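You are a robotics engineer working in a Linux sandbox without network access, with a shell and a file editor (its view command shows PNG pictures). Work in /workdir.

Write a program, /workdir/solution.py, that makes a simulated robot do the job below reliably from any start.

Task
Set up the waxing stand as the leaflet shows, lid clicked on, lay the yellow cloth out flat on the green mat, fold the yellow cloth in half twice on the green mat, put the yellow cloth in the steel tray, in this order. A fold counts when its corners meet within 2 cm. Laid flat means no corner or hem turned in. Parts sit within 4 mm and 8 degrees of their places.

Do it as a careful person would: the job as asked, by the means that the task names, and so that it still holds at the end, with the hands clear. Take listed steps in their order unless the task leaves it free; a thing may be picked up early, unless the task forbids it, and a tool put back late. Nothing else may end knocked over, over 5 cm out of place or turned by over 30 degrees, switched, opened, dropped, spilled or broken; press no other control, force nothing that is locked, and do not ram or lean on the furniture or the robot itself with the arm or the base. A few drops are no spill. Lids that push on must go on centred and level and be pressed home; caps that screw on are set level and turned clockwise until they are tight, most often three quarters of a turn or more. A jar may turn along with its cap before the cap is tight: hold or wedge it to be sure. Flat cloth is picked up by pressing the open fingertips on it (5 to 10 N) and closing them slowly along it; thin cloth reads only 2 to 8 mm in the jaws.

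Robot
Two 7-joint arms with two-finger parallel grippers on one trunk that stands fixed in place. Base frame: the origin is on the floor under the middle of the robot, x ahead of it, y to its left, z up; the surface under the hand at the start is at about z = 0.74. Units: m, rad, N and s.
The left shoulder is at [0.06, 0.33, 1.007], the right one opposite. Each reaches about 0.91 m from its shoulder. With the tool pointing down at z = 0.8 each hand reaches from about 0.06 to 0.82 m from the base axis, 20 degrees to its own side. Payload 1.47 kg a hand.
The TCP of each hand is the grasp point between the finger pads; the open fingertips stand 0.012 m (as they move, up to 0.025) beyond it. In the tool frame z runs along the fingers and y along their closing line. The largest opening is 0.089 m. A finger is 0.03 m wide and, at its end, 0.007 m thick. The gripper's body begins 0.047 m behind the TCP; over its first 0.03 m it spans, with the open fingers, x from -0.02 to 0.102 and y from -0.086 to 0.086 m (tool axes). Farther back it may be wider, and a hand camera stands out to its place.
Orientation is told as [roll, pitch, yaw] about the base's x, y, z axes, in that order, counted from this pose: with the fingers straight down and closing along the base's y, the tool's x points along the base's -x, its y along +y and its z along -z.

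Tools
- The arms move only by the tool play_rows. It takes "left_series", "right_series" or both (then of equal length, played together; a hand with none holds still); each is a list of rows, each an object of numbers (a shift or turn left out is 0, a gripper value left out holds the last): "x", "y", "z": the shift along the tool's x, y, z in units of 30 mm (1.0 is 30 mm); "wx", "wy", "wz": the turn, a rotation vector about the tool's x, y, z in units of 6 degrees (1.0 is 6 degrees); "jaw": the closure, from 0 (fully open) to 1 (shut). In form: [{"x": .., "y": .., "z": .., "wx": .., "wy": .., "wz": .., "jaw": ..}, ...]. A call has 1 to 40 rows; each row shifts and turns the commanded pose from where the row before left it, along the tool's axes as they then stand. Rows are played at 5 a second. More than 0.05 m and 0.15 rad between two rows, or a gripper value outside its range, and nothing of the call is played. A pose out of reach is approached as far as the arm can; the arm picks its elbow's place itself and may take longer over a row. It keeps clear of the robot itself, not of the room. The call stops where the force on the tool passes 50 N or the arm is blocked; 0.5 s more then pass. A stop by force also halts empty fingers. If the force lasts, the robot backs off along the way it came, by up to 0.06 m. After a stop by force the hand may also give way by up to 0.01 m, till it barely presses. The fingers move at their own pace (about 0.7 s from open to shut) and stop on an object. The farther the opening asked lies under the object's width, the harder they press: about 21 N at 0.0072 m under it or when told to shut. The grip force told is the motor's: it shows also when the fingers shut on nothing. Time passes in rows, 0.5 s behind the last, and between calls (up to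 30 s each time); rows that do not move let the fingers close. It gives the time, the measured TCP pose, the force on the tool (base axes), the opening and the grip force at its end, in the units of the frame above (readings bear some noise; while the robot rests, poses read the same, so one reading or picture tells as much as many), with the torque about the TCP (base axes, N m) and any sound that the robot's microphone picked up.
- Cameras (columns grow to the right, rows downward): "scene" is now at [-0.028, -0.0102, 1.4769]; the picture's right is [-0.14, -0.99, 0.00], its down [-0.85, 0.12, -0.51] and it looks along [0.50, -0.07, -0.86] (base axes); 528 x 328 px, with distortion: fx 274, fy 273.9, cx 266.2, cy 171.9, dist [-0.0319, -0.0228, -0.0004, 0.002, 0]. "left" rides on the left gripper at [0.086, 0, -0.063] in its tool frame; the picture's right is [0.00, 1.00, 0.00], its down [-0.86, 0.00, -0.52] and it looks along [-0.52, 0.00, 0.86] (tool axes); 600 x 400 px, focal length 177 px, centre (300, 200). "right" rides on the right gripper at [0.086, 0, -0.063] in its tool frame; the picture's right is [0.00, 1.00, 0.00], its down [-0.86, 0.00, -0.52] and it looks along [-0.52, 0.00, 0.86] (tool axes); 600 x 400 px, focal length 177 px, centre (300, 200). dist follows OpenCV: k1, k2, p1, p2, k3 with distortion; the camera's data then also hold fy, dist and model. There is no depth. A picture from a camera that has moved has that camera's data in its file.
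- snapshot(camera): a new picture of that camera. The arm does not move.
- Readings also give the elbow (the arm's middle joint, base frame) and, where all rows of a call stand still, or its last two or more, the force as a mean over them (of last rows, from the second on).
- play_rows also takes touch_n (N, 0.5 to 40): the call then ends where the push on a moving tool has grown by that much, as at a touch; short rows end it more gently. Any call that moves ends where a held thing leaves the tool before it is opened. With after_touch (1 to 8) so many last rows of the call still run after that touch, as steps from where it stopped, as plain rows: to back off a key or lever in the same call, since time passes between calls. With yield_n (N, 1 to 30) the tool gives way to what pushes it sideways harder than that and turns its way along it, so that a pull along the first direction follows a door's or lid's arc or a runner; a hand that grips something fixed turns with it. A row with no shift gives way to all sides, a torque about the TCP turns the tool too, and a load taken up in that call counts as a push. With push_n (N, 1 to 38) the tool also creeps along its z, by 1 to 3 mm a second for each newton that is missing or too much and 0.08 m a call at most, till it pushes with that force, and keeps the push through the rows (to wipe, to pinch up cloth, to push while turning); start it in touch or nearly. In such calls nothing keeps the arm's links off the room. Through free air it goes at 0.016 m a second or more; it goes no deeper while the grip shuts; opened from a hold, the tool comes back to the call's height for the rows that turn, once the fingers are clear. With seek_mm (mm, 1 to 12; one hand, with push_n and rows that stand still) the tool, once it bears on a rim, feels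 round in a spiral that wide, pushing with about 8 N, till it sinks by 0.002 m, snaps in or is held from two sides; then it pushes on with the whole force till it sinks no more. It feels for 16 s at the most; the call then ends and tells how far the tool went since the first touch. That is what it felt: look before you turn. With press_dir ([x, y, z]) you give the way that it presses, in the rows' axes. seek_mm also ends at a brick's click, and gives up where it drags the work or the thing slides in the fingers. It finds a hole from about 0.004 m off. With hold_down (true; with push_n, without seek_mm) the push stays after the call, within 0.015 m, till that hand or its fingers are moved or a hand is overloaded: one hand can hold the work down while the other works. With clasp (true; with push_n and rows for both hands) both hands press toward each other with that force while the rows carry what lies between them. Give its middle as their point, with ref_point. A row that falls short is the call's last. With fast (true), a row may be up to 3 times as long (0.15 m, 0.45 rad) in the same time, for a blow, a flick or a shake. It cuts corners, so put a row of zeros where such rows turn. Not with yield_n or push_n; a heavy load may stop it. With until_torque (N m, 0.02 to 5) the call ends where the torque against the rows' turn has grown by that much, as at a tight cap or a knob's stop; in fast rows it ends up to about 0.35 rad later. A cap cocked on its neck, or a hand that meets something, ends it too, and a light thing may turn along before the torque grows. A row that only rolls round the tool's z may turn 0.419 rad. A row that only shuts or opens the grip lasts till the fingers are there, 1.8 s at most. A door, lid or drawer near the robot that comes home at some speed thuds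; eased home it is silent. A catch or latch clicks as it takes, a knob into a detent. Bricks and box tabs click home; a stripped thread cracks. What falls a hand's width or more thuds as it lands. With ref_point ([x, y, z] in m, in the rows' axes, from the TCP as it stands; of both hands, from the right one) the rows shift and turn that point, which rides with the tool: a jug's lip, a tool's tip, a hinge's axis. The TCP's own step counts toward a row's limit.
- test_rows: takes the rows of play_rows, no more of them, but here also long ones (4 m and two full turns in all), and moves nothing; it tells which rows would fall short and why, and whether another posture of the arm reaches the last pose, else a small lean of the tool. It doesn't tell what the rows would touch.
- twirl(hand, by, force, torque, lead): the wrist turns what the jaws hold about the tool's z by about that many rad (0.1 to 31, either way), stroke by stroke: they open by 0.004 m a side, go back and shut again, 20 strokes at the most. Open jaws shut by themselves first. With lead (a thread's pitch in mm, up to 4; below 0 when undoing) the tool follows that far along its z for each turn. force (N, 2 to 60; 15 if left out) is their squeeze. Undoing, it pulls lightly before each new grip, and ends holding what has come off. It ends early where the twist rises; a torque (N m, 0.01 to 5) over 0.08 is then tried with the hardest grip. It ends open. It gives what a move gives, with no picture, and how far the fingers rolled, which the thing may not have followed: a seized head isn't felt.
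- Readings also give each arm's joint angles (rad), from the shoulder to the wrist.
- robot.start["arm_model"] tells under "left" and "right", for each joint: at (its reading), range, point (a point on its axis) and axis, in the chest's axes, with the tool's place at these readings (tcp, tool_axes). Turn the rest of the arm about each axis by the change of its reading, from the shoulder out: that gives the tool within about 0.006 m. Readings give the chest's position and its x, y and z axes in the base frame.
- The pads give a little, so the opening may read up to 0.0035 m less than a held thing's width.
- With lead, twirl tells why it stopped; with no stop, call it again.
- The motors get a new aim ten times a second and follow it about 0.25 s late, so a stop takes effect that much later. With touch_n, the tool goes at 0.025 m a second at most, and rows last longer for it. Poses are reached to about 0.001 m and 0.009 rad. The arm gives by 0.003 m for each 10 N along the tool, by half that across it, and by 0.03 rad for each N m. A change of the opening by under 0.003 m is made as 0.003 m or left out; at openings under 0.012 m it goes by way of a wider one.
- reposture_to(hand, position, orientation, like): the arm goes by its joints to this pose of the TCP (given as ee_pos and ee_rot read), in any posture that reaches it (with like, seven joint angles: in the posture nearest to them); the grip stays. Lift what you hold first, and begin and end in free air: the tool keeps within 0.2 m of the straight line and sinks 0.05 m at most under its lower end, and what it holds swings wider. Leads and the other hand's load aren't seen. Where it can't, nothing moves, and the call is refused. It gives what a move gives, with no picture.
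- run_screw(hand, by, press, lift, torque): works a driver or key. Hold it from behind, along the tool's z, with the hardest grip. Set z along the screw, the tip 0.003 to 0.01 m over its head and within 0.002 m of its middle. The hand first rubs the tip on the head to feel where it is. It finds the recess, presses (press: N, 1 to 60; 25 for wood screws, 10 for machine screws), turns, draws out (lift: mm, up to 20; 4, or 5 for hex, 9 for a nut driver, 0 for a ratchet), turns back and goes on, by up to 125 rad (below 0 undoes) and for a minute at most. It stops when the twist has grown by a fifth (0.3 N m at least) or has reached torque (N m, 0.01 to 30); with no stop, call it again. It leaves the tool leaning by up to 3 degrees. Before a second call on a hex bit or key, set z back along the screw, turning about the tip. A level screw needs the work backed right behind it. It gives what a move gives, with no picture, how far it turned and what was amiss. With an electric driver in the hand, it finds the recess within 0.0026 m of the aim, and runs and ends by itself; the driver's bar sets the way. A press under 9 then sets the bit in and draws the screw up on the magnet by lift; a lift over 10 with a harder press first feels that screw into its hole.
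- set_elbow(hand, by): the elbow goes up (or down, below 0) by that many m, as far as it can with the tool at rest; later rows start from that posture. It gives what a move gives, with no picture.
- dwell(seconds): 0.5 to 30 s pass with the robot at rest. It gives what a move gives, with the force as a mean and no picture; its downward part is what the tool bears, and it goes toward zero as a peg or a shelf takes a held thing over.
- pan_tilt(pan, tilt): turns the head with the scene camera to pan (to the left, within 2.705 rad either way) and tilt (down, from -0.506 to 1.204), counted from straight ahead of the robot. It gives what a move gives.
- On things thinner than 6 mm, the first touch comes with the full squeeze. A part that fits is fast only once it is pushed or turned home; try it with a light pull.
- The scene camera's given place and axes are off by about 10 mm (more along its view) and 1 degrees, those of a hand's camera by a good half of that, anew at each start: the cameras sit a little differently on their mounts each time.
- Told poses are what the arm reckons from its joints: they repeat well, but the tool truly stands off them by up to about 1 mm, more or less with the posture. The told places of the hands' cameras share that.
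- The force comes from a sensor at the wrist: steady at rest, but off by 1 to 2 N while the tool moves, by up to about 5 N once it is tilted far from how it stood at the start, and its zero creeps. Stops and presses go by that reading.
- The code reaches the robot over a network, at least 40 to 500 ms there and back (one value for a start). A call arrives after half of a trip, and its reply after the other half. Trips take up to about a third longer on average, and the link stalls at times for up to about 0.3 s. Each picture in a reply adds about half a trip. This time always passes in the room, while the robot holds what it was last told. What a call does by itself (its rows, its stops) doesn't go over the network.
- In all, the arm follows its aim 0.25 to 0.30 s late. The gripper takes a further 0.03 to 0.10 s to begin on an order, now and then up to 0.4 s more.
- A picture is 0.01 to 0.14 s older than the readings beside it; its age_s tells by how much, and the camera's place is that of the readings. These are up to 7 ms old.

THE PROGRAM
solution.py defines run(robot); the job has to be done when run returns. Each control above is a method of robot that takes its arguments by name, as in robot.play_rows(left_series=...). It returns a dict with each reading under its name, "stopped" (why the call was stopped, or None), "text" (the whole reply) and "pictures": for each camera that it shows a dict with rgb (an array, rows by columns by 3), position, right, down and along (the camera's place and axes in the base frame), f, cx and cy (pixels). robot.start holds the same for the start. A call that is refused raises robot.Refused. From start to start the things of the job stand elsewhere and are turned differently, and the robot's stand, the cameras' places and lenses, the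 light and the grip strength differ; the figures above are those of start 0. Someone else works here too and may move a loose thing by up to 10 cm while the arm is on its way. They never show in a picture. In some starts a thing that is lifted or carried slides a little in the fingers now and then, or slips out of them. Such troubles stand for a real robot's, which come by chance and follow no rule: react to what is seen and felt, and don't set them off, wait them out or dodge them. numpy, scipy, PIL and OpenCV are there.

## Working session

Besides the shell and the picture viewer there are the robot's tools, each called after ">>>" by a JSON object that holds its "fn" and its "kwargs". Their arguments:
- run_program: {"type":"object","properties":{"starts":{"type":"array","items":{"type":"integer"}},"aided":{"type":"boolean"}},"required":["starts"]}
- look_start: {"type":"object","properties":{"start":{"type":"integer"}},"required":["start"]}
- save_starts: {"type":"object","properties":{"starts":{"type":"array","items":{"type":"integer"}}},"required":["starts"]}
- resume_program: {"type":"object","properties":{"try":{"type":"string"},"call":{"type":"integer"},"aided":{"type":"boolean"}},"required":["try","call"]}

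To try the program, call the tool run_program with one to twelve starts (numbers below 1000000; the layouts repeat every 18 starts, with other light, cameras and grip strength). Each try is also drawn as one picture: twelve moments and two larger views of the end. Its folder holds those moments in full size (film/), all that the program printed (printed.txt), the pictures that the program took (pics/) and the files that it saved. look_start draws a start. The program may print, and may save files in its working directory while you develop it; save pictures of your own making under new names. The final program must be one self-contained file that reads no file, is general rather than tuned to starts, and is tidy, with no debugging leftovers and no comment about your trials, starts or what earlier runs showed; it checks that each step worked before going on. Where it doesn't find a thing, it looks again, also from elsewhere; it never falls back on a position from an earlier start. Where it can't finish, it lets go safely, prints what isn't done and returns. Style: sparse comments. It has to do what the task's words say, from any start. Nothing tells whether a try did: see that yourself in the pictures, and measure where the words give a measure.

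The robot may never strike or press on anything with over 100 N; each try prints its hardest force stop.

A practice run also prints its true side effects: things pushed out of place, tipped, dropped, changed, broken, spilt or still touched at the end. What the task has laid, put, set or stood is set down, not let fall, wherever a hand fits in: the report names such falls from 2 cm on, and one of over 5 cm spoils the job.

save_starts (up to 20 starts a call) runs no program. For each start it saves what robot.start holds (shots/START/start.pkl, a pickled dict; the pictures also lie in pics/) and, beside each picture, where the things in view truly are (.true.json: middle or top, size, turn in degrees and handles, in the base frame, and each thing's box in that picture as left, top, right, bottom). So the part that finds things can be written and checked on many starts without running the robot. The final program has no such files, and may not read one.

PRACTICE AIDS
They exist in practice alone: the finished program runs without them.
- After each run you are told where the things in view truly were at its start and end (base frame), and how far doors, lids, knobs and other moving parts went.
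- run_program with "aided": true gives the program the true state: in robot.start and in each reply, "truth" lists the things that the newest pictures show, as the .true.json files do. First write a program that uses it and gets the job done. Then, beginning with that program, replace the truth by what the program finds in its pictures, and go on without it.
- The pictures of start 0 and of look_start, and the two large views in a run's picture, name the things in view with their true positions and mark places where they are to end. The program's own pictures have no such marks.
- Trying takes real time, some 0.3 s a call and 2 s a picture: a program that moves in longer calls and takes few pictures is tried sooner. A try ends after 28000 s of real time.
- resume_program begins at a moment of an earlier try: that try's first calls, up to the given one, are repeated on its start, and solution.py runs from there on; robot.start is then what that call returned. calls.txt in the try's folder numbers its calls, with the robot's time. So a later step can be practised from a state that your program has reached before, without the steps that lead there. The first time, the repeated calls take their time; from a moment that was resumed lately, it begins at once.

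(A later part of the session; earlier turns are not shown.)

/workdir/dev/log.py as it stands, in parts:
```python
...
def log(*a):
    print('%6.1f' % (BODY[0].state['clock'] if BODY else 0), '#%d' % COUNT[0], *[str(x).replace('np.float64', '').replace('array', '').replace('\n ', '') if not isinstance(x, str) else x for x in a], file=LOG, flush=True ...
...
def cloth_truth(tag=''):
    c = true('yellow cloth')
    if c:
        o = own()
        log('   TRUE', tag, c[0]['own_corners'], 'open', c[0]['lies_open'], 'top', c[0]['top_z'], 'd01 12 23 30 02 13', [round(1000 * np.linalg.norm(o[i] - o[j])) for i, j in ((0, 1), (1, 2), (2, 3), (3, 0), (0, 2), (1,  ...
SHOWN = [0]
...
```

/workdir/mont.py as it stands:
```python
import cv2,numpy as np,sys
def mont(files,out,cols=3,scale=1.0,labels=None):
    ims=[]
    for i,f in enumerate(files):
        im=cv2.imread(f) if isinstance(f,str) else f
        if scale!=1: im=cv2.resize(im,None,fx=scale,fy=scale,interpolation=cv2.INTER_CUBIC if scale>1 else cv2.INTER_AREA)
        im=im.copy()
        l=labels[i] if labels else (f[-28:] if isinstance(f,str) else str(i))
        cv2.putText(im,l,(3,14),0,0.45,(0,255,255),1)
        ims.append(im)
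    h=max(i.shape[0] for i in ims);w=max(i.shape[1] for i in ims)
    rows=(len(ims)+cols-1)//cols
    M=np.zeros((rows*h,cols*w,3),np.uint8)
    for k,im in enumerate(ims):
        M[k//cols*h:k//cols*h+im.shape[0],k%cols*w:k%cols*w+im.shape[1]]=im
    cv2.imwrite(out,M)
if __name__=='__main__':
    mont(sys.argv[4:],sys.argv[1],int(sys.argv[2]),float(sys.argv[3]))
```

>>> {"fn": "run_program", "kwargs": {"starts": [0,1,2,3,5,7,8,9,10,13,15,17], "aided": true}}

```text
start 0: the program ran to its end; ended at 434 s after 226 calls; force stops 0; side effects: none; picture: runs/109_start0/film.png
truly, at the start (base frame, m): wax pot middle [0.537, 0.386, 0.769], turned -16.0 degrees; felt dauber middle [0.383, 0.382, 0.777], turned -5.0 degrees; billet rest middle [0.43, 0.245, 0.767], turned 23.0 degrees; billet rest middle [0.6, 0.287, 0.767], turned -104.0 degrees; sample billet middle [0.55, 0.465, 0.752], turned 175.0 degrees; pot lid middle [0.51, 0.237, 0.748], turned -161.0 degrees; yellow cloth middle [0.429, -0.445, 0.763], its own corners [[0.423, -0.402, 0.745], [0.339, -0.497, 0.774], [0.42, -0.467, 0.774], [0.565, -0.412, 0.741]], 28% lying open; green mat top [0.435, -0.055, 0.743], turned -90.0 degrees; wax tray top [0.403, -0.431, 0.744], turned -117.0 degrees; steel tray middle [0.403, -0.431, 0.752], turned -117.0 degrees; leaflet middle [0.789, 0.153, 0.873], turned -90.0 degrees
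truly, at the end (base frame, m): wax pot middle [0.537, 0.386, 0.769], turned -16.0 degrees; felt dauber middle [0.383, 0.382, 0.777], turned -5.0 degrees; billet rest middle [0.43, 0.245, 0.767], turned 23.0 degrees; billet rest middle [0.6, 0.287, 0.767], turned -104.0 degrees; sample billet middle [0.55, 0.465, 0.752], turned 175.0 degrees; pot lid middle [0.51, 0.237, 0.748], turned -161.0 degrees; yellow cloth middle [0.402, -0.429, 0.748], its own corners [[0.367, -0.33, 0.745], [0.374, -0.33, 0.748], [0.369, -0.325, 0.747], [0.371, -0.325, 0.746]], 26% lying open; green mat top [0.435, -0.055, 0.743], turned -90.0 degrees; wax tray top [0.403, -0.431, 0.744], turned -117.0 degrees; steel tray middle [0.403, -0.431, 0.752], turned -117.0 degrees

start 1: the program ran to its end; ended at 610 s after 252 calls; force stops 0; side effects: none; picture: runs/109_start1/film.png
truly, at the start (base frame, m): wax pot middle [0.611, 0.297, 0.769], turned 100.0 degrees; felt dauber middle [0.787, 0.364, 0.777], turned -57.0 degrees; billet rest middle [0.67, 0.366, 0.767], turned 3.0 degrees; billet rest middle [0.548, 0.354, 0.767], turned 21.0 degrees; sample billet middle [0.752, 0.532, 0.752], turned 158.0 degrees; pot lid middle [0.632, 0.469, 0.748], turned 85.0 degrees; yellow cloth middle [0.579, -0.31, 0.763], its own corners [[0.543, -0.287, 0.745], [0.561, -0.412, 0.774], [0.59, -0.331, 0.774], [0.642, -0.185, 0.741]], 28% lying open; green mat top [0.585, 0.045, 0.743], turned -90.0 degrees; steel tray middle [0.551, -0.322, 0.752], turned -67.0 degrees
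truly, at the end (base frame, m): wax pot middle [0.611, 0.297, 0.769], turned 100.0 degrees; felt dauber middle [0.787, 0.364, 0.777], turned -57.0 degrees; billet rest middle [0.67, 0.366, 0.767], turned 3.0 degrees; billet rest middle [0.548, 0.354, 0.767], turned 21.0 degrees; sample billet middle [0.752, 0.532, 0.752], turned 158.0 degrees; pot lid middle [0.632, 0.469, 0.748], turned 85.0 degrees; yellow cloth middle [0.558, -0.297, 0.752], its own corners [[0.522, -0.19, 0.758], [0.52, -0.17, 0.761], [0.447, -0.309, 0.746], [0.448, -0.309, 0.745]], 32% lying open; green mat top [0.585, 0.045, 0.743], turned -90.0 degrees; wax tray top [0.551, -0.322, 0.744], turned -67.0 degrees; steel tray middle [0.551, -0.322, 0.752], turned -67.0 degrees

start 2: the program ran to its end; ended at 392 s after 209 calls; force stops 0; side effects: none; picture: runs/109_start2/film.png
truly, at the start (base frame, m): wax pot middle [0.701, 0.365, 0.769], turned 83.0 degrees; felt dauber middle [0.529, 0.352, 0.777], turned 49.0 degrees; billet rest middle [0.607, 0.37, 0.767], turned 159.0 degrees; billet rest middle [0.496, 0.576, 0.767], turned -34.0 degrees; sample billet middle [0.61, 0.521, 0.752], turned -78.0 degrees; pot lid middle [0.716, 0.48, 0.748], turned 97.0 degrees; yellow cloth middle [0.589, -0.305, 0.763], its own corners [[0.555, -0.279, 0.745], [0.562, -0.406, 0.774], [0.598, -0.327, 0.775], [0.662, -0.186, 0.741]], 28% lying open; green mat top [0.535, 0.045, 0.743], turned -90.0 degrees; steel tray middle [0.56, -0.314, 0.752], turned -72.0 degrees
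truly, at the end (base frame, m): wax pot middle [0.701, 0.365, 0.769], turned 83.0 degrees; felt dauber middle [0.529, 0.352, 0.777], turned 49.0 degrees; billet rest middle [0.607, 0.37, 0.767], turned 159.0 degrees; billet rest middle [0.496, 0.576, 0.767], turned -34.0 degrees; sample billet middle [0.61, 0.521, 0.752], turned -78.0 degrees; pot lid middle [0.716, 0.48, 0.748], turned 97.0 degrees; yellow cloth middle [0.556, -0.31, 0.747], its own corners [[0.459, -0.255, 0.745], [0.467, -0.254, 0.746], [0.469, -0.258, 0.748], [0.462, -0.262, 0.745]], 26% lying open; green mat top [0.535, 0.045, 0.743], turned -90.0 degrees; wax tray top [0.56, -0.314, 0.744], turned -72.0 degrees; steel tray middle [0.56, -0.314, 0.752], turned -72.0 degrees

start 3: the program ran to its end; ended at 487 s after 224 calls; force stops 0; side effects: none; picture: runs/109_start3/film.png
truly, at the start (base frame, m): wax pot middle [0.668, 0.324, 0.769], turned -151.0 degrees; felt dauber middle [0.482, 0.424, 0.777], turned -149.0 degrees; billet rest middle [0.518, 0.512, 0.767], turned -102.0 degrees; billet rest middle [0.57, 0.411, 0.767], turned -175.0 degrees; sample billet middle [0.655, 0.567, 0.752], turned -101.0 degrees; pot lid middle [0.642, 0.42, 0.748], turned -179.0 degrees; yellow cloth middle [0.484, -0.259, 0.763], its own corners [[0.457, -0.226, 0.745], [0.436, -0.351, 0.774], [0.489, -0.282, 0.774], [0.582, -0.158, 0.741]], 28% lying open; green mat top [0.485, 0.095, 0.743], turned -90.0 degrees; wax tray top [0.454, -0.261, 0.744], turned -84.0 degrees; steel tray middle [0.454, -0.261, 0.752], turned -84.0 degrees; leaflet middle [0.832, 0.356, 0.873], turned -86.0 degrees
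truly, at the end (base frame, m): wax pot middle [0.668, 0.324, 0.769], turned -151.0 degrees; felt dauber middle [0.482, 0.424, 0.777], turned -149.0 degrees; billet rest middle [0.518, 0.512, 0.767], turned -102.0 degrees; billet rest middle [0.57, 0.411, 0.767], turned -175.0 degrees; sample billet middle [0.655, 0.567, 0.752], turned -101.0 degrees; pot lid middle [0.642, 0.42, 0.748], turned -179.0 degrees; yellow cloth middle [0.473, 0.093, 0.746], its own corners [[0.609, -0.066, 0.744], [0.613, 0.239, 0.75], [0.341, 0.255, 0.744], [0.337, -0.062, 0.747]], 88% lying open; green mat top [0.485, 0.095, 0.743], turned -90.0 degrees; wax tray top [0.454, -0.261, 0.744], turned -84.0 degrees; steel tray middle [0.454, -0.261, 0.752], turned -84.0 degrees; leaflet middle [0.832, 0.356, 0.873], turned -86.0 degrees

start 5: the program ran to its end; ended at 461 s after 222 calls; force stops 0; side effects: none; picture: runs/109_start5/film.png
truly, at the start (base frame, m): wax pot middle [0.645, 0.593, 0.769], turned 171.0 degrees; felt dauber middle [0.558, 0.319, 0.777], turned 96.0 degrees; billet rest middle [0.49, 0.291, 0.767], turned -19.0 degrees; billet rest middle [0.683, 0.303, 0.767], turned 90.0 degrees; sample billet middle [0.665, 0.46, 0.752], turned 140.0 degrees; pot lid middle [0.53, 0.524, 0.748], turned 108.0 degrees; yellow cloth middle [0.611, -0.279, 0.763], its own corners [[0.587, -0.243, 0.745], [0.553, -0.365, 0.774], [0.613, -0.302, 0.774], [0.719, -0.189, 0.741]], 28% lying open; green mat top [0.535, 0.045, 0.743], turned -90.0 degrees; wax tray top [0.581, -0.278, 0.744], turned -90.0 degrees; steel tray middle [0.581, -0.278, 0.752], turned -90.0 degrees
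truly, at the end (base frame, m): wax pot middle [0.645, 0.593, 0.769], turned 171.0 degrees; felt dauber middle [0.558, 0.319, 0.777], turned 96.0 degrees; billet rest middle [0.49, 0.291, 0.767], turned -19.0 degrees; billet rest middle [0.683, 0.303, 0.767], turned 90.0 degrees; sample billet middle [0.665, 0.46, 0.752], turned 140.0 degrees; pot lid middle [0.53, 0.524, 0.748], turned 108.0 degrees; yellow cloth middle [0.578, -0.277, 0.747], its own corners [[0.498, -0.204, 0.745], [0.497, -0.204, 0.746], [0.499, -0.213, 0.748], [0.498, -0.21, 0.745]], 25% lying open; green mat top [0.535, 0.045, 0.743], turned -90.0 degrees; wax tray top [0.581, -0.278, 0.744], turned -90.0 degrees; steel tray middle [0.581, -0.278, 0.752], turned -90.0 degrees

start 7: the program ran to its end; ended at 445 s after 232 calls; force stops 0; side effects: none; picture: runs/109_start7/film.png
truly, at the start (base frame, m): wax pot middle [0.547, 0.395, 0.769], turned -122.0 degrees; felt dauber middle [0.718, 0.409, 0.777], turned -68.0 degrees; billet rest middle [0.712, 0.299, 0.767], turned 15.0 degrees; billet rest middle [0.624, 0.395, 0.767], turned -35.0 degrees; sample billet middle [0.67, 0.582, 0.752], turned 122.0 degrees; pot lid middle [0.614, 0.305, 0.748], turned -35.0 degrees; yellow cloth middle [0.595, -0.335, 0.763], its own corners [[0.573, -0.298, 0.745], [0.533, -0.418, 0.774], [0.596, -0.359, 0.774], [0.707, -0.251, 0.741]], 28% lying open; green mat top [0.535, 0.045, 0.743], turned -90.0 degrees; wax tray top [0.565, -0.333, 0.744], turned -93.0 degrees; steel tray middle [0.565, -0.333, 0.752], turned -93.0 degrees
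truly, at the end (base frame, m): wax pot middle [0.547, 0.395, 0.769], turned -122.0 degrees; felt dauber middle [0.718, 0.409, 0.777], turned -68.0 degrees; billet rest middle [0.712, 0.299, 0.767], turned 15.0 degrees; billet rest middle [0.624, 0.395, 0.767], turned -35.0 degrees; sample billet middle [0.67, 0.582, 0.752], turned 122.0 degrees; pot lid middle [0.614, 0.305, 0.748], turned -35.0 degrees; yellow cloth middle [0.564, -0.333, 0.748], its own corners [[0.484, -0.259, 0.745], [0.502, -0.244, 0.745], [0.497, -0.26, 0.747], [0.485, -0.269, 0.745]], 27% lying open; green mat top [0.535, 0.045, 0.743], turned -90.0 degrees; wax tray top [0.565, -0.333, 0.744], turned -93.0 degrees; steel tray middle [0.565, -0.333, 0.752], turned -93.0 degrees

start 8: the program ran to its end; ended at 456 s after 217 calls; force stops 0; side effects: none; picture: runs/109_start8/film.png
truly, at the start (base frame, m): wax pot middle [0.471, 0.232, 0.769], turned -89.0 degrees; felt dauber middle [0.387, 0.569, 0.777], turned -8.0 degrees; billet rest middle [0.611, 0.266, 0.767], turned -148.0 degrees; billet rest middle [0.477, 0.403, 0.767], turned 87.0 degrees; sample billet middle [0.57, 0.505, 0.752], turned 125.0 degrees; pot lid middle [0.507, 0.325, 0.748], turned -149.0 degrees; yellow cloth middle [0.564, -0.359, 0.763], its own corners [[0.53, -0.333, 0.745], [0.536, -0.46, 0.774], [0.573, -0.382, 0.775], [0.639, -0.241, 0.741]], 28% lying open; green mat top [0.485, -0.005, 0.743], turned -90.0 degrees; wax tray top [0.535, -0.368, 0.744], turned -72.0 degrees; steel tray middle [0.535, -0.368, 0.752], turned -72.0 degrees
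truly, at the end (base frame, m): wax pot middle [0.471, 0.232, 0.769], turned -89.0 degrees; felt dauber middle [0.387, 0.569, 0.777], turned -8.0 degrees; billet rest middle [0.611, 0.266, 0.767], turned -148.0 degrees; billet rest middle [0.477, 0.403, 0.767], turned 87.0 degrees; sample billet middle [0.57, 0.505, 0.752], turned 125.0 degrees; pot lid middle [0.507, 0.325, 0.748], turned -149.0 degrees; yellow cloth middle [0.534, -0.365, 0.747], its own corners [[0.436, -0.31, 0.746], [0.441, -0.309, 0.75], [0.439, -0.323, 0.75], [0.442, -0.319, 0.745]], 27% lying open; green mat top [0.485, -0.005, 0.743], turned -90.0 degrees; wax tray top [0.535, -0.368, 0.744], turned -72.0 degrees; steel tray middle [0.535, -0.368, 0.752], turned -72.0 degrees

start 9: the program ran to its end; ended at 603 s after 326 calls; force stops 0; side effects: none; picture: runs/109_start9/film.png
truly, at the start (base frame, m): wax pot middle [0.485, 0.148, 0.769], turned -152.0 degrees; felt dauber middle [0.293, 0.392, 0.777], turned 164.0 degrees; billet rest middle [0.426, 0.244, 0.767], turned 126.0 degrees; billet rest middle [0.558, 0.216, 0.767], turned 167.0 degrees; sample billet middle [0.392, 0.393, 0.752], turned 78.0 degrees; pot lid middle [0.371, 0.15, 0.748], turned 165.0 degrees; yellow cloth middle [0.448, -0.466, 0.763], its own corners [[0.429, -0.427, 0.745], [0.38, -0.544, 0.774], [0.447, -0.49, 0.774], [0.566, -0.39, 0.741]], 28% lying open; green mat top [0.385, -0.105, 0.743], turned -90.0 degrees; leaflet middle [0.729, 0.172, 0.873], turned -80.0 degrees; steel tray middle [0.418, -0.461, 0.752], turned -98.0 degrees
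truly, at the end (base frame, m): wax pot middle [0.485, 0.148, 0.769], turned -152.0 degrees; felt dauber middle [0.293, 0.392, 0.777], turned 164.0 degrees; billet rest middle [0.426, 0.244, 0.767], turned 126.0 degrees; billet rest middle [0.558, 0.216, 0.767], turned 167.0 degrees; sample billet middle [0.392, 0.393, 0.752], turned 78.0 degrees; pot lid middle [0.371, 0.15, 0.748], turned 165.0 degrees; yellow cloth middle [0.42, -0.457, 0.748], its own corners [[0.351, -0.371, 0.751], [0.381, -0.371, 0.75], [0.346, -0.384, 0.745], [0.359, -0.371, 0.745]], 26% lying open; green mat top [0.385, -0.105, 0.743], turned -90.0 degrees; wax tray top [0.418, -0.461, 0.744], turned -98.0 degrees; steel tray middle [0.418, -0.461, 0.752], turned -98.0 degrees

start 10: the program ran to its end; ended at 419 s after 205 calls; force stops 0; side effects: none; picture: runs/109_start10/film.png
truly, at the start (base frame, m): wax pot middle [0.689, 0.415, 0.769], turned -100.0 degrees; felt dauber middle [0.52, 0.531, 0.777], turned 131.0 degrees; billet rest middle [0.529, 0.301, 0.767], turned -112.0 degrees; billet rest middle [0.659, 0.318, 0.767], turned -106.0 degrees; sample billet middle [0.657, 0.25, 0.752], turned 3.0 degrees; pot lid middle [0.588, 0.406, 0.748], turned 67.0 degrees; yellow cloth middle [0.496, -0.368, 0.763], its own corners [[0.472, -0.333, 0.745], [0.438, -0.454, 0.774], [0.498, -0.392, 0.774], [0.604, -0.28, 0.741]], 28% lying open; green mat top [0.535, -0.005, 0.743], turned -90.0 degrees; steel tray middle [0.466, -0.368, 0.752], turned -91.0 degrees
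truly, at the end (base frame, m): wax pot middle [0.689, 0.415, 0.769], turned -100.0 degrees; felt dauber middle [0.52, 0.531, 0.777], turned 131.0 degrees; billet rest middle [0.529, 0.301, 0.767], turned -112.0 degrees; billet rest middle [0.659, 0.318, 0.767], turned -106.0 degrees; sample billet middle [0.657, 0.25, 0.752], turned 3.0 degrees; pot lid middle [0.588, 0.406, 0.748], turned 67.0 degrees; yellow cloth middle [0.482, -0.339, 0.754], its own corners [[0.534, -0.236, 0.75], [0.452, -0.238, 0.76], [0.36, -0.315, 0.758], [0.397, -0.285, 0.746]], 34% lying open; green mat top [0.535, -0.005, 0.743], turned -90.0 degrees; wax tray top [0.466, -0.368, 0.744], turned -91.0 degrees; steel tray middle [0.466, -0.368, 0.752], turned -91.0 degrees

start 13: the program ran to its end; ended at 411 s after 207 calls; force stops 0; side effects: none; picture: runs/109_start13/film.png
truly, at the start (base frame, m): wax pot middle [0.39, 0.065, 0.769], turned 144.0 degrees; felt dauber middle [0.352, 0.239, 0.777], turned 171.0 degrees; billet rest middle [0.474, 0.129, 0.767], turned 16.0 degrees; billet rest middle [0.513, 0.044, 0.767], turned 92.0 degrees; sample billet middle [0.462, 0.292, 0.752], turned -26.0 degrees; pot lid middle [0.39, 0.167, 0.748], turned 93.0 degrees; yellow cloth middle [0.413, -0.595, 0.763], its own corners [[0.402, -0.554, 0.745], [0.33, -0.658, 0.774], [0.407, -0.618, 0.774], [0.544, -0.546, 0.741]], 28% lying open; green mat top [0.385, -0.205, 0.743], turned -90.0 degrees; wax tray top [0.385, -0.585, 0.744], turned -110.0 degrees; steel tray middle [0.385, -0.585, 0.752], turned -110.0 degrees; leaflet middle [0.706, 0.082, 0.873], turned -84.0 degrees
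truly, at the end (base frame, m): wax pot middle [0.39, 0.065, 0.769], turned 144.0 degrees; felt dauber middle [0.352, 0.239, 0.777], turned 171.0 degrees; billet rest middle [0.474, 0.129, 0.767], turned 16.0 degrees; billet rest middle [0.513, 0.044, 0.767], turned 92.0 degrees; sample billet middle [0.462, 0.292, 0.752], turned -26.0 degrees; pot lid middle [0.39, 0.167, 0.748], turned 93.0 degrees; yellow cloth middle [0.378, -0.588, 0.747], its own corners [[0.336, -0.498, 0.745], [0.331, -0.495, 0.747], [0.33, -0.486, 0.746], [0.336, -0.492, 0.746]], 26% lying open; green mat top [0.385, -0.205, 0.743], turned -90.0 degrees; wax tray top [0.385, -0.585, 0.744], turned -110.0 degrees; steel tray middle [0.385, -0.585, 0.752], turned -110.0 degrees

start 15: the program ran to its end; ended at 318 s after 152 calls; force stops 0; side effects: none; picture: runs/109_start15/film.png
truly, at the start (base frame, m): wax pot middle [0.618, 0.297, 0.769], turned -79.0 degrees; felt dauber middle [0.806, 0.278, 0.777], turned -155.0 degrees; billet rest middle [0.751, 0.431, 0.767], turned -137.0 degrees; billet rest middle [0.618, 0.213, 0.767], turned -84.0 degrees; sample billet middle [0.627, 0.474, 0.752], turned 157.0 degrees; pot lid middle [0.714, 0.281, 0.748], turned 77.0 degrees; yellow cloth middle [0.678, -0.36, 0.763], its own corners [[0.659, -0.321, 0.745], [0.608, -0.437, 0.774], [0.676, -0.383, 0.774], [0.797, -0.286, 0.741]], 28% lying open; green mat top [0.635, -0.005, 0.743], turned -90.0 degrees; wax tray top [0.648, -0.355, 0.744], turned -99.0 degrees
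truly, at the end (base frame, m): wax pot middle [0.618, 0.297, 0.769], turned -79.0 degrees; felt dauber middle [0.806, 0.278, 0.777], turned -155.0 degrees; billet rest middle [0.751, 0.431, 0.767], turned -137.0 degrees; billet rest middle [0.618, 0.213, 0.767], turned -84.0 degrees; sample billet middle [0.627, 0.474, 0.752], turned 157.0 degrees; pot lid middle [0.714, 0.281, 0.748], turned 77.0 degrees; yellow cloth middle [0.602, -0.018, 0.746], its own corners [[0.758, -0.174, 0.744], [0.747, 0.143, 0.744], [0.49, 0.141, 0.744], [0.459, -0.173, 0.744]], 88% lying open; green mat top [0.635, -0.005, 0.743], turned -90.0 degrees; wax tray top [0.648, -0.355, 0.744], turned -99.0 degrees; steel tray middle [0.648, -0.355, 0.752], turned -99.0 degrees; leaflet middle [0.982, 0.374, 0.873], turned -94.0 degrees

start 17: the program ran to its end; ended at 331 s after 159 calls; force stops 0; side effects: none; picture: runs/109_start17/film.png
truly, at the start (base frame, m): wax pot middle [0.663, 0.2, 0.769], turned -87.0 degrees; felt dauber middle [0.683, 0.424, 0.777], turned 177.0 degrees; billet rest middle [0.796, 0.21, 0.767], turned 28.0 degrees; billet rest middle [0.88, 0.437, 0.767], turned -88.0 degrees; sample billet middle [0.722, 0.504, 0.752], turned 179.0 degrees; pot lid middle [0.678, 0.349, 0.748], turned 13.0 degrees; yellow cloth middle [0.692, -0.397, 0.763], its own corners [[0.659, -0.37, 0.745], [0.662, -0.496, 0.774], [0.7, -0.42, 0.775], [0.769, -0.28, 0.741]], 28% lying open; green mat top [0.685, -0.055, 0.743], turned -90.0 degrees; wax tray top [0.663, -0.405, 0.744], turned -74.0 degrees
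truly, at the end (base frame, m): wax pot middle [0.663, 0.2, 0.769], turned -87.0 degrees; felt dauber middle [0.683, 0.424, 0.777], turned 177.0 degrees; billet rest middle [0.796, 0.21, 0.767], turned 28.0 degrees; billet rest middle [0.88, 0.437, 0.767], turned -88.0 degrees; sample billet middle [0.722, 0.504, 0.752], turned 179.0 degrees; pot lid middle [0.678, 0.349, 0.748], turned 13.0 degrees; yellow cloth middle [0.594, -0.046, 0.746], its own corners [[0.725, -0.2, 0.745], [0.726, 0.117, 0.744], [0.511, 0.099, 0.745], [0.496, -0.193, 0.757]], 69% lying open; green mat top [0.685, -0.055, 0.743], turned -90.0 degrees; wax tray top [0.663, -0.405, 0.744], turned -74.0 degrees; steel tray middle [0.663, -0.405, 0.752], turned -74.0 degrees
```

```bash
cd /workdir; cat > st.sh <<'EOF'
for d in $(ls -d runs/$1_start* | sort -t t -k4 -n); do [ -n "$2" ] && ! echo " $2 " | grep -q " ${d##*start} " && continue; echo "== $d"; grep -E "STAGE|CRASH|flat\?| short |leant|force" $d/log.txt | grep -vE "${3:-zzzz}" | sed -E 's/^ *[0-9.]+ //; s/STAGE //; s/,//g; s/xy \[[^]]*\]//; s/xy +//' | cut -c1-130; done
EOF
./st.sh 109 "" "drawn|opened"
```

```text
== runs/109_start0
#76 rough open 0.79 [313 210 317 202 369 384] z [0 1 0 0] top 14
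#116 spread open 0.96 [316 308 316 303 442 437] z [3 0 0 0] top 20
#116 short [11. 17. 13.] 1
#125 iron open 0.99 [316 310 319 304 444 439] z [3 0 0 0] top 11
#125 short [ 7. -2.  9.] 2
#133 iron open 0.99 [316 315 318 305 448 439] z [3 0 0 0] top 11
#133 short [ 7. -2.  6.] 0
#144 iron open 1.0 [316 315 317 314 448 445] z [3 0 0 0] top 6
#144 short [-1. -1. -3.] 0
#144 flat? 1.03 [5. 5. 3. 3.] [[-1. -1. -3.][-5. -6. -5.]]
#158 down open 0.48 [317 3 319 5 319 317]  z [5 1 0 0] top 17
#164 fold1 open 0.5 [317 3 319 5 319 317]  z [5 1 0 0] top 7
#178 rocked open 0.5 [311 5 319 5 316 314]  z [4 1 0 0] top 10
#195 down open 0.25 [14 6 10 12 18 5]  z [0 2 0 0] top 24
#203 fold2 open 0.26 [15 7 11 12 19 5]  z [0 2 0 0] top 20
#226 tray open 0.26 [8 7 2 6 6 6]  z [1 4 3 2] top 24
== runs/109_start1
#79 rough open 0.82 [315 230 315 206 370 396] z [3 3 0 4] top 14
#111 spread open 0.97 [317 302 320 301 438 439] z [0 0 0 0] top 13
#111 short [12. 13. 13.] 1
#120 iron open 1.0 [317 307 319 304 441 441] z [0 0 0 0] top 12
#120 short [6. 1. 9.] 2
#128 iron open 1.0 [317 307 319 316 441 449] z [0 0 0 0] top 11
#128 short [6. 1. 6.] 0
#128 flat? 1.015 [3. 3. 4. 3.] [[-2.  1.  6.][-4. -3. -7.]]
#148 down open 0.51 [318 13 319 36 331 306]  z [1 0 0 1] top 19
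#154 fold1 open 0.53 [318 13 319 35 331 306]  z [2 0 0 1] top 12
#171 rocked open 0.5 [318 12 312 34 329 301]  z [2 0 0 0] top 10
#186 missed fold_again
#192 fold2 open 0.48 [313 15 304 39 326 291]  z [3 0 0 0] top 30
#208 rocked open 0.47 [313 15 302 40 326 289]  z [3 0 0 0] top 27
#223 down open 0.27 [38 95 19 83 101 81]  z [0 0 0 0] top 55
#230 fold2 open 0.29 [38 94 19 84 102 80]  z [0 0 0 0] top 52
#252 tray open 0.32 [20 158 1 141 141 157]  z [14 17 2 1] top 41
== runs/109_start10
#70 rough open 0.81 [312 205 317 236 390 378] z [0 1 0 0] top 13
#100 spread open 0.97 [314 300 319 308 436 442] z [0 0 0 0] top 12
#100 short [13. 12. 16.] 2
#109 iron open 0.98 [314 300 319 313 436 446] z [0 0 0 0] top 12
#109 short [14.  8. 13.] 0
#120 iron open 1.0 [314 315 318 313 446 445] z [0 0 0 0] top 7
#120 short [-2.  2.  2.] 1
#120 flat? 1.014 [3. 4. 2. 6.] [[ 2.  2. -2.][-2. -3. -5.]]
#141 down open 0.51 [318 16 320 37 333 305]  z [1 0 0 0] top 17
#147 fold1 open 0.53 [318 15 319 35 332 305]  z [1 0 0 0] top 13
#160 rocked open 0.51 [318 12 313 37 330 301]  z [1 0 0 0] top 16
#177 down open 0.31 [75 102 20 139 158 89]  z [0 0 0 1] top 60
#184 fold2 open 0.33 [76 103 20 139 158 89]  z [0 0 0 1] top 59
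#205 tray open 0.34 [83 120 49 146 191 74]  z [6 16 14 2] top 53
== runs/109_start13
#76 rough open 0.81 [313 213 315 201 371 382] z [0 2 1 0] top 12
#111 spread open 0.97 [315 307 314 307 439 440] z [3 0 0 0] top 20
#111 short [ 8. 17. 15.] 1
#120 iron open 1.0 [315 305 317 308 439 441] z [3 0 0 0] top 12
#120 short [5. 0. 8.] 2
#130 iron open 1.0 [315 316 317 308 447 441] z [3 0 0 0] top 11
#130 short [ 5. -0.  8.] 0
#130 flat? 1.012 [5. 6. 4. 2.] [[ 5. -0.  8.][ 5. -1. -3.]]
#144 down open 0.49 [316 4 318 5 320 314]  z [4 1 0 0] top 16
#150 fold1 open 0.5 [315 5 319 4 320 314]  z [4 1 0 0] top 8
#166 rocked open 0.5 [308 9 318 4 317 309]  z [4 0 0 0] top 10
#178 down open 0.25 [18 4 16 7 22 13]  z [0 1 0 0] top 27
#185 fold2 open 0.27 [18 4 16 7 22 13]  z [0 1 0 0] top 24
#207 tray open 0.26 [6 9 8 6 13 6]  z [1 3 2 2] top 24
== runs/109_start15
#69 rough open 0.82 [311 235 317 206 372 395] z [1 1 0 2] top 14
#99 spread open 0.87 [316 265 307 303 417 426] z [0 0 0 0] top 25
#99 flat? 0.896 [ 3.  5.  7. 12.] [[19. 43. 47.][-6. -1. -9.]]
#117 rough open 0.89 [310 284 318 281 424 421] z [0 0 0 1] top 25
#152 spread open 0.88 [317 257 316 299 414 428] z [0 0 0 0] top 23
#152 flat? 0.896 [ 3.  5.  3. 11.] [[18. 40. 54.][-8. -4. -8.]]
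== runs/109_start17
#70 rough open 0.81 [311 239 317 204 369 398] z [2 0 2 0] top 16
#104 spread open 0.72 [317 215 279 261 372 389] z [0 0 2 0] top 26
#104 flat? 0.714 [ 2.  3. 14. 15.] [[69. 92. 97.][-3.  0. 21.]]
#124 rough open 0.88 [303 282 316 301 428 423] z [5 -1 2 3] top 24
#159 spread open 0.69 [317 216 293 229 368 386] z [1 0 1 13] top 16
#159 flat? 0.704 [2. 6. 8. 9.] [[ 79.  99. 109.][  9.  -2.   7.]]
== runs/109_start2
#72 rough open 0.81 [311 204 316 234 387 378] z [0 1 0 0] top 14
#103 spread open 0.96 [314 303 318 297 437 434] z [0 2 0 0] top 14
#103 short [17. 14. 16.] 0
#113 iron open 0.98 [314 316 319 297 446 434] z [0 2 0 0] top 14
#113 short [10.  7. 16.] 2
#122 iron open 1.0 [314 315 319 313 446 446] z [0 1 0 0] top 6
#122 short [-2.  2. -0.] 1
#122 flat? 1.014 [1. 3. 5. 5.] [[-0.  2. -2.][-1. -3. -5.]]
#136 down open 0.49 [314 5 319 1 319 314]  z [0 0 0 1] top 17
#142 fold1 open 0.51 [314 5 319 1 319 314]  z [0 0 0 1] top 7
#161 rocked open 0.51 [314 4 315 2 317 312]  z [0 0 0 1] top 12
#177 down open 0.25 [5 5 15 15 10 14]  z [0 0 0 0] top 28
#184 fold2 open 0.26 [5 5 15 15 10 14]  z [0 0 0 0] top 19
#209 tray open 0.26 [8 5 9 8 11 9]  z [1 2 4 1] top 25
== runs/109_start3
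#95 rough open 0.84 [304 287 307 196 356 415] z [1 16 0 8] top 16
#128 spread open 0.92 [304 300 309 298 430 426] z [0 7 0 0] top 20
#128 short [15. 24. 15.] 1
#136 iron open 0.95 [304 302 303 298 431 422] z [0 7 0 0] top 18
#136 short [12.  6. 14.] 2
#149 iron open 0.96 [304 302 303 312 431 432] z [0 7 0 4] top 13
#149 short [13.  7. -0.] 0
#158 iron open 0.97 [304 310 305 312 438 432] z [0 7 0 4] top 13
#158 short [ 7.  7. -1.] 1
#158 flat? 1.001 [4. 9. 9. 3.] [[ 7.  5.  7.][-3. -6.  4.]]
#174 missed fold_once
#179 fold1 open 0.91 [304 280 316 284 424 414] z [0 6 0 4] top 13
#196 missed fold_once
#201 fold1 open 0.89 [305 275 317 277 420 412] z [0 6 0 3] top 19
#219 missed fold_once
#224 fold1 open 0.88 [305 273 317 272 418 408] z [0 6 0 3] top 22
== runs/109_start5
#91 rough open 0.84 [308 234 316 239 388 395] z [3 9 0 1] top 25
#123 spread open 0.95 [314 303 317 298 437 435] z [0 0 0 1] top 14
#123 short [19. 17. 16.] 0
#134 iron open 0.96 [314 312 317 298 444 434] z [0 0 0 1] top 15
#134 short [15. 13. 15.] 2
#143 iron open 0.99 [314 311 316 314 442 446] z [0 0 0 2] top 9
#143 short [ 2.  6. -2.] 1
#143 flat? 1.006 [4. 2. 7. 3.] [[-2.  6.  3.][-2. -5. -4.]]
#156 down open 0.49 [318 2 318 1 319 317]  z [0 0 1 0] top 17
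#162 fold1 open 0.5 [318 2 318 1 319 317]  z [0 0 1 0] top 7
#174 rocked open 0.5 [318 1 312 5 317 313]  z [0 0 0 0] top 12
#190 down open 0.25 [4 4 7 8 2 10]  z [0 1 2 0] top 22
#198 fold2 open 0.26 [4 3 8 8 2 10]  z [0 1 2 0] top 24
#206    >> play_rows ['right hand out of reach approached as far as the arm can: row 4 (row 4: joint 7 at its end (1 is at the sho
#207    >> play_rows ['right hand out of reach approached as far as the arm can: row 1 (row 1: joint 7 at its end (1 is at the sho
#222 tray open 0.25 [1 9 4 6 10 6]  z [1 2 4 1] top 25
== runs/109_start7
#89 rough open 0.82 [291 219 318 239 375 386] z [2 17 0 0] top 21
#119 spread open 0.94 [308 303 319 304 431 441] z [0 0 0 0] top 11
#119 short [ 8. 12. 20.] 2
#128 iron open 0.96 [308 303 318 309 431 445] z [0 0 0 0] top 12
#128 short [ 8.  9. 17.] 1
#139 iron open 0.97 [308 303 318 309 431 445] z [0 0 0 0] top 11
#139 short [ 8.  5. 17.] 2
#148 iron open 0.97 [308 304 318 313 431 448] z [0 0 0 0] top 11
#148 short [ 6.  5. 15.] 0
#158 iron open 0.99 [308 313 318 314 438 448] z [0 0 0 0] top 6
#158 flat? 1.016 [6. 6. 4. 5.] [[ 1.  3. -2.][ 2. -6. -9.]]
#174 down open 0.48 [314 5 319 9 310 323]  z [0 0 0 0] top 16
#180 fold1 open 0.5 [314 5 319 9 310 323]  z [0 0 0 0] top 7
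#191 rocked open 0.5 [314 6 313 6 308 319]  z [0 0 0 1] top 12
#204 down open 0.25 [27 3 26 12 24 29]  z [0 0 0 0] top 31
#211 fold2 open 0.27 [27 3 26 12 24 29]  z [0 0 0 0] top 27
#232 tray open 0.27 [23 17 15 10 13 30]  z [1 1 3 1] top 23
== runs/109_start8
#92 rough open 0.85 [307 234 310 234 385 389] z [2 23 4 1] top 23
#123 spread open 0.95 [316 305 316 298 440 434] z [0 0 0 0] top 14
#123 short [11. 16. 16.] 2
#132 iron open 0.98 [316 305 317 314 440 446] z [0 0 0 1] top 10
#132 short [10.  6.  9.] 0
#143 iron open 0.98 [316 307 317 314 444 444] z [0 0 1 1] top 10
#143 short [6. 5. 0.] 1
#143 flat? 1.006 [4. 4. 4. 3.] [[ 0.  5.  6.][-4. -3. -3.]]
#156 down open 0.49 [317 2 318 1 318 317]  z [0 1 2 1] top 16
#162 fold1 open 0.51 [317 2 318 1 318 317]  z [0 1 2 1] top 6
#173 rocked open 0.51 [317 2 312 3 315 314]  z [0 1 2 1] top 11
#186 down open 0.25 [4 7 9 10 11 9]  z [0 2 4 0] top 26
#194 fold2 open 0.26 [4 6 10 10 10 9]  z [0 2 3 0] top 16
#217 tray open 0.27 [6 14 7 11 14 11]  z [2 6 6 1] top 15
== runs/109_start9
#84 rough open 0.85 [247 305 240 311 387 398] z [0 11 3 0] top 23
#122 spread open 0.89 [282 313 293 306 418 427] z [0 4 0 0] top 23
#122 short [22. 32. 23.] 1
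#133 iron open 0.89 [282 313 293 306 418 427] z [0 4 0 0] top 23
#133 short [22. 32. 23.] 1
#147 iron open 0.89 [282 313 293 306 418 427] z [0 4 0 0] top 23
#147 short [22. 32. 23.] 2
#156 iron open 0.9 [288 313 293 308 424 427] z [0 4 0 0] top 23
#156 short [22. 30. 18.] 0
#166 iron open 0.92 [288 313 308 306 423 436] z [0 4 0 0] top 22
#166 flat? 0.966 [10. 11.  4.  3.] [[ 6. 26.  8.][ 0. -6. -3.]]
#190 rough open 0.89 [286 308 279 317 416 427] z [0 -1 0 0] top 25
#223 spread open 0.91 [306 318 293 301 436 425] z [0 0 0 0] top 19
#223 short [25. 25. 33.] 2
#233 iron open 0.92 [309 318 293 301 439 425] z [0 0 0 0] top 19
#233 short [25. 25. 39.] 2
#245 iron open 0.92 [312 318 293 301 440 425] z [0 0 0 0] top 19
#245 short [24. 25. 60.] 2
#245 flat? 0.951 [ 4. 10.  1.  2.] [[24. 25. 60.][14. -7. -5.]]
#265 down open 0.48 [31 318 19 314 304 326]  z [7 0 0 1] top 20
#271 fold1 open 0.49 [31 318 16 314 305 326]  z [7 0 0 1] top 21
#283 rocked open 0.49 [35 314 16 314 303 323]  z [6 0 0 2] top 21
#296 down open 0.26 [41 61 36 17 37 29]  z [10 0 11 0] top 23
#304 fold2 open 0.27 [41 61 34 17 37 31]  z [11 0 10 0] top 19
#326 tray open 0.26 [30 38 18 10 15 23]  z [7 6 1 1] top 21
```

```bash
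cd /workdir; for s in 1 10 2; do echo == $s; awk '/flat\?/,/STAGE fold1/' runs/109_start$s/log.txt | cut -c1-200 | grep -v "imbalance\|elbow" | sed 's/d01 12 23 30 02 13//'; done; echo == 3;  awk '/flat\?/,/STAGE fold1/' runs/109_start3/log.txt | cut -c1-200 | grep -v "imbalance\|elbow"| sed 's/d01 12 23 30 02 13//'
```

```text
== 1
 315.2 #128 flat? 1.015 [3. 3. 4. 3.] [[-2.  1.  6.][-4. -3. -7.]]
 336.9 #134 pinched [(([0.5663, 0.1821, 0.7697]), ([ 0., -0.]), 0.0044), (([ 0.5671, -0.1048,  0.7686]), ([-0.,  0.]), 0.0)]
 338.6 #135    >> play_rows ['stopped in row 3 (right hand): the held thing left the tool; the commanded pose is now the measured one']
 338.6 #135 lifted [0.0021, 0.0]
 338.6 #135    TRUE  [[0.72, -0.116, 0.744], [0.709, 0.201, 0.744], [0.42, 0.201, 0.744], [0.412, -0.118, 0.744]] open 0.95 top 0.762  [317, 289, 319, 308, 436, 436]
 353.1 #139 pinched [(([ 0.5729, -0.1038,  0.7692]), ([-0.  ,  0.01]), 0.0076)]
 354.8 #140 lifted [0.0021]
 354.8 #140    TRUE  [[0.699, -0.123, 0.744], [0.71, 0.194, 0.744], [0.42, 0.196, 0.744], [0.428, -0.123, 0.744]] open 0.9 top 0.762  [317, 290, 319, 271, 424, 424]
 354.8 #141   lengths left [140. 144.]
 354.8 #141    TRUE  [[0.699, -0.123, 0.744], [0.71, 0.194, 0.744], [0.42, 0.196, 0.744], [0.428, -0.123, 0.744]] open 0.9 top 0.762  [317, 290, 319, 271, 424, 424]
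 354.8 #142   lengths right [126. 128.]
 354.8 #142    TRUE  [[0.699, -0.123, 0.744], [0.71, 0.194, 0.744], [0.42, 0.196, 0.744], [0.428, -0.123, 0.744]] open 0.9 top 0.762  [317, 290, 319, 271, 424, 424]
 362.6 #145    TRUE hang [[0.406, -0.127, 0.783], [0.404, 0.187, 0.766], [0.397, 0.201, 0.768], [0.405, -0.116, 0.757]] open 0.09 top 0.925  [314, 16, 317, 28, 328, 303]
 368.5 #148 STAGE down open 0.51 [318, 13, 319, 36, 331, 306] xy [318, 13, 319, 36, 331, 306] z [1, 0, 0, 1] top 19
 370.6 #150 STAGE opened open 0.53 [318, 13, 319, 36, 331, 306] xy [318, 13, 319, 36, 331, 306] z [2, 0, 0, 1] top 14
 376.9 #154 survey 0.538 True blunt [5. 4. 4. 5.] sides [311. 157. 316. 169.]
 376.9 #154    TRUE  [[0.471, -0.131, 0.746], [0.443, 0.186, 0.744], [0.442, 0.199, 0.744], [0.438, -0.12, 0.745]] open 0.53 top 0.756  [318, 13, 319, 35, 331, 306]
 376.9 #154 STAGE fold1 open 0.53 [318, 13, 319, 35, 331, 306] xy [318, 13, 319, 35, 331, 306] z [2, 0, 0, 1] top 12
== 10
 250.2 #120 flat? 1.014 [3. 4. 2. 6.] [[ 2.  2. -2.][-2. -3. -5.]]
 272.2 #128 pinched [(([0.5237, 0.1321, 0.7696]), ([-0., -0.]), 0.0044), (([ 0.5271, -0.1543,  0.7686]), ([-0.01, -0.  ]), 0.0)]
 273.3 #129    >> play_rows ['stopped in row 3 (right hand): the held thing left the tool; the commanded pose is now the measured one']
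 273.3 #129 lifted [0.002, 0.0]
 273.3 #129    TRUE  [[0.68, -0.166, 0.744], [0.665, 0.149, 0.744], [0.376, 0.149, 0.744], [0.369, -0.17, 0.744]] open 0.96 top 0.761  [315, 289, 319, 311, 438, 435]
 286.3 #132 pinched [(([ 0.5304, -0.1538,  0.7691]), ([-0., -0.]), 0.006)]
 287.6 #133 lifted [0.002]
 287.6 #133    TRUE  [[0.658, -0.174, 0.744], [0.665, 0.143, 0.744], [0.376, 0.146, 0.744], [0.379, -0.173, 0.744]] open 0.92 top 0.761  [317, 289, 319, 279, 427, 426]
 287.6 #134   lengths left [139. 145.]
 287.6 #134    TRUE  [[0.658, -0.174, 0.744], [0.665, 0.143, 0.744], [0.376, 0.146, 0.744], [0.379, -0.173, 0.744]] open 0.92 top 0.761  [317, 289, 319, 279, 427, 426]
 287.6 #135   lengths right [125. 132.]
 287.6 #135    TRUE  [[0.658, -0.174, 0.744], [0.665, 0.143, 0.744], [0.376, 0.146, 0.744], [0.379, -0.173, 0.744]] open 0.92 top 0.761  [317, 289, 319, 279, 427, 426]
 293.8 #138    TRUE hang [[0.386, -0.178, 0.78], [0.376, 0.136, 0.768], [0.373, 0.152, 0.768], [0.386, -0.166, 0.753]] open 0.09 top 0.923  [314, 16, 319, 30, 330, 303]
 298.4 #141 STAGE down open 0.51 [318, 16, 320, 37, 333, 305] xy [318, 16, 320, 37, 333, 305] z [1, 0, 0, 0] top 17
 300.3 #143 STAGE opened open 0.52 [318, 16, 320, 38, 333, 305] xy [318, 16, 320, 38, 333, 305] z [1, 0, 0, 0] top 13
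 305.9 #147 survey 0.54 True blunt [3. 4. 3. 7.] sides [314. 157. 316. 170.]
 305.9 #147    TRUE  [[0.447, -0.183, 0.745], [0.423, 0.134, 0.744], [0.418, 0.148, 0.744], [0.414, -0.171, 0.744]] open 0.53 top 0.757  [318, 15, 319, 35, 332, 305]
 305.9 #147 STAGE fold1 open 0.53 [318, 15, 319, 35, 332, 305] xy [318, 15, 319, 35, 332, 305] z [1, 0, 0, 0] top 13
== 2
 246.4 #122 flat? 1.014 [1. 3. 5. 5.] [[-0.  2. -2.][-1. -3. -5.]]
 263.0 #127 pinched [(([0.5214, 0.1823, 0.7685]), ([-0., -0.]), 0.002), (([ 0.5228, -0.1046,  0.7689]), ([0.  , 0.01]), 0.0032)]
 264.3 #128 lifted [0.002, 0.002]
 264.3 #128    TRUE  [[0.666, -0.119, 0.744], [0.664, 0.195, 0.746], [0.376, 0.198, 0.744], [0.377, -0.121, 0.744]] open 0.92 top 0.762  [314, 288, 319, 289, 430, 427]
 264.3 #129   lengths left [142. 144.]
 264.3 #129    TRUE  [[0.666, -0.119, 0.744], [0.664, 0.195, 0.746], [0.376, 0.198, 0.744], [0.377, -0.121, 0.744]] open 0.92 top 0.762  [314, 288, 319, 289, 430, 427]
 264.3 #130   lengths right [141. 145.]
 264.3 #130    TRUE  [[0.666, -0.119, 0.744], [0.664, 0.195, 0.746], [0.376, 0.198, 0.744], [0.377, -0.121, 0.744]] open 0.92 top 0.762  [314, 288, 319, 289, 430, 427]
 269.9 #133    TRUE hang [[0.377, -0.122, 0.766], [0.38, 0.191, 0.767], [0.364, 0.195, 0.767], [0.372, -0.123, 0.77]] open 0.08 top 0.924  [313, 16, 318, 6, 317, 314]
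 274.2 #136 STAGE down open 0.49 [314, 5, 319, 1, 319, 314] xy [314, 5, 319, 0, 319, 314] z [0, 0, 0, 1] top 17
 275.4 #138 STAGE opened open 0.51 [314, 5, 319, 1, 319, 314] xy [314, 5, 319, 0, 319, 314] z [0, 0, 0, 1] top 11
 280.7 #142 survey 0.517 True blunt [2. 6. 4. 4.] sides [312. 154. 315. 156.]
 280.7 #142    TRUE  [[0.421, -0.122, 0.744], [0.421, 0.192, 0.744], [0.42, 0.197, 0.744], [0.421, -0.122, 0.745]] open 0.51 top 0.751  [314, 5, 319, 1, 319, 314]
 280.7 #142 STAGE fold1 open 0.51 [314, 5, 319, 1, 319, 314] xy [314, 5, 319, 0, 319, 314] z [0, 0, 0, 1] top 7
== 3
 352.7 #158 flat? 1.001 [4. 9. 9. 3.] [[ 7.  5.  7.][-3. -6.  4.]]
 365.0 #162 pinched [(([0.4596, 0.2371, 0.7689]), ([0., 0.]), 0.002), (([ 0.481 , -0.0511,  0.7689]), ([0., 0.]), 0.002)]
 366.4 #163 lifted [0.002, 0.002]
 366.4 #163    TRUE  [[0.624, -0.058, 0.744], [0.609, 0.246, 0.75], [0.328, 0.247, 0.744], [0.338, -0.07, 0.749]] open 0.91 top 0.762  [304, 281, 317, 286, 425, 416]
 366.4 #164   lengths left [161. 130.]
 366.4 #164    TRUE  [[0.624, -0.058, 0.744], [0.609, 0.246, 0.75], [0.328, 0.247, 0.744], [0.338, -0.07, 0.749]] open 0.91 top 0.762  [304, 281, 317, 286, 425, 416]
 386.1 #174 STAGE missed fold_once
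 392.0 #179 survey 0.936 True blunt [3. 7. 4. 4.] sides [310. 278. 315. 284.]
 392.0 #179    TRUE  [[0.623, -0.058, 0.744], [0.609, 0.246, 0.75], [0.329, 0.248, 0.744], [0.339, -0.068, 0.748]] open 0.91 top 0.757  [304, 280, 316, 284, 424, 414]
 392.0 #179 STAGE fold1 open 0.91 [304, 280, 316, 284, 424, 414] xy  z [0, 6, 0, 4] top 13
```

```bash
cd /workdir; python3 sr.py 6 0.5 109_1:4,5,6 109_10:4,5,6 109_3:4,5,6 109_15:0,1,2,3 109_17:0,1 109_9:0,1,5,6,7 109_7:5,6,7
```

```text
(no output)
```

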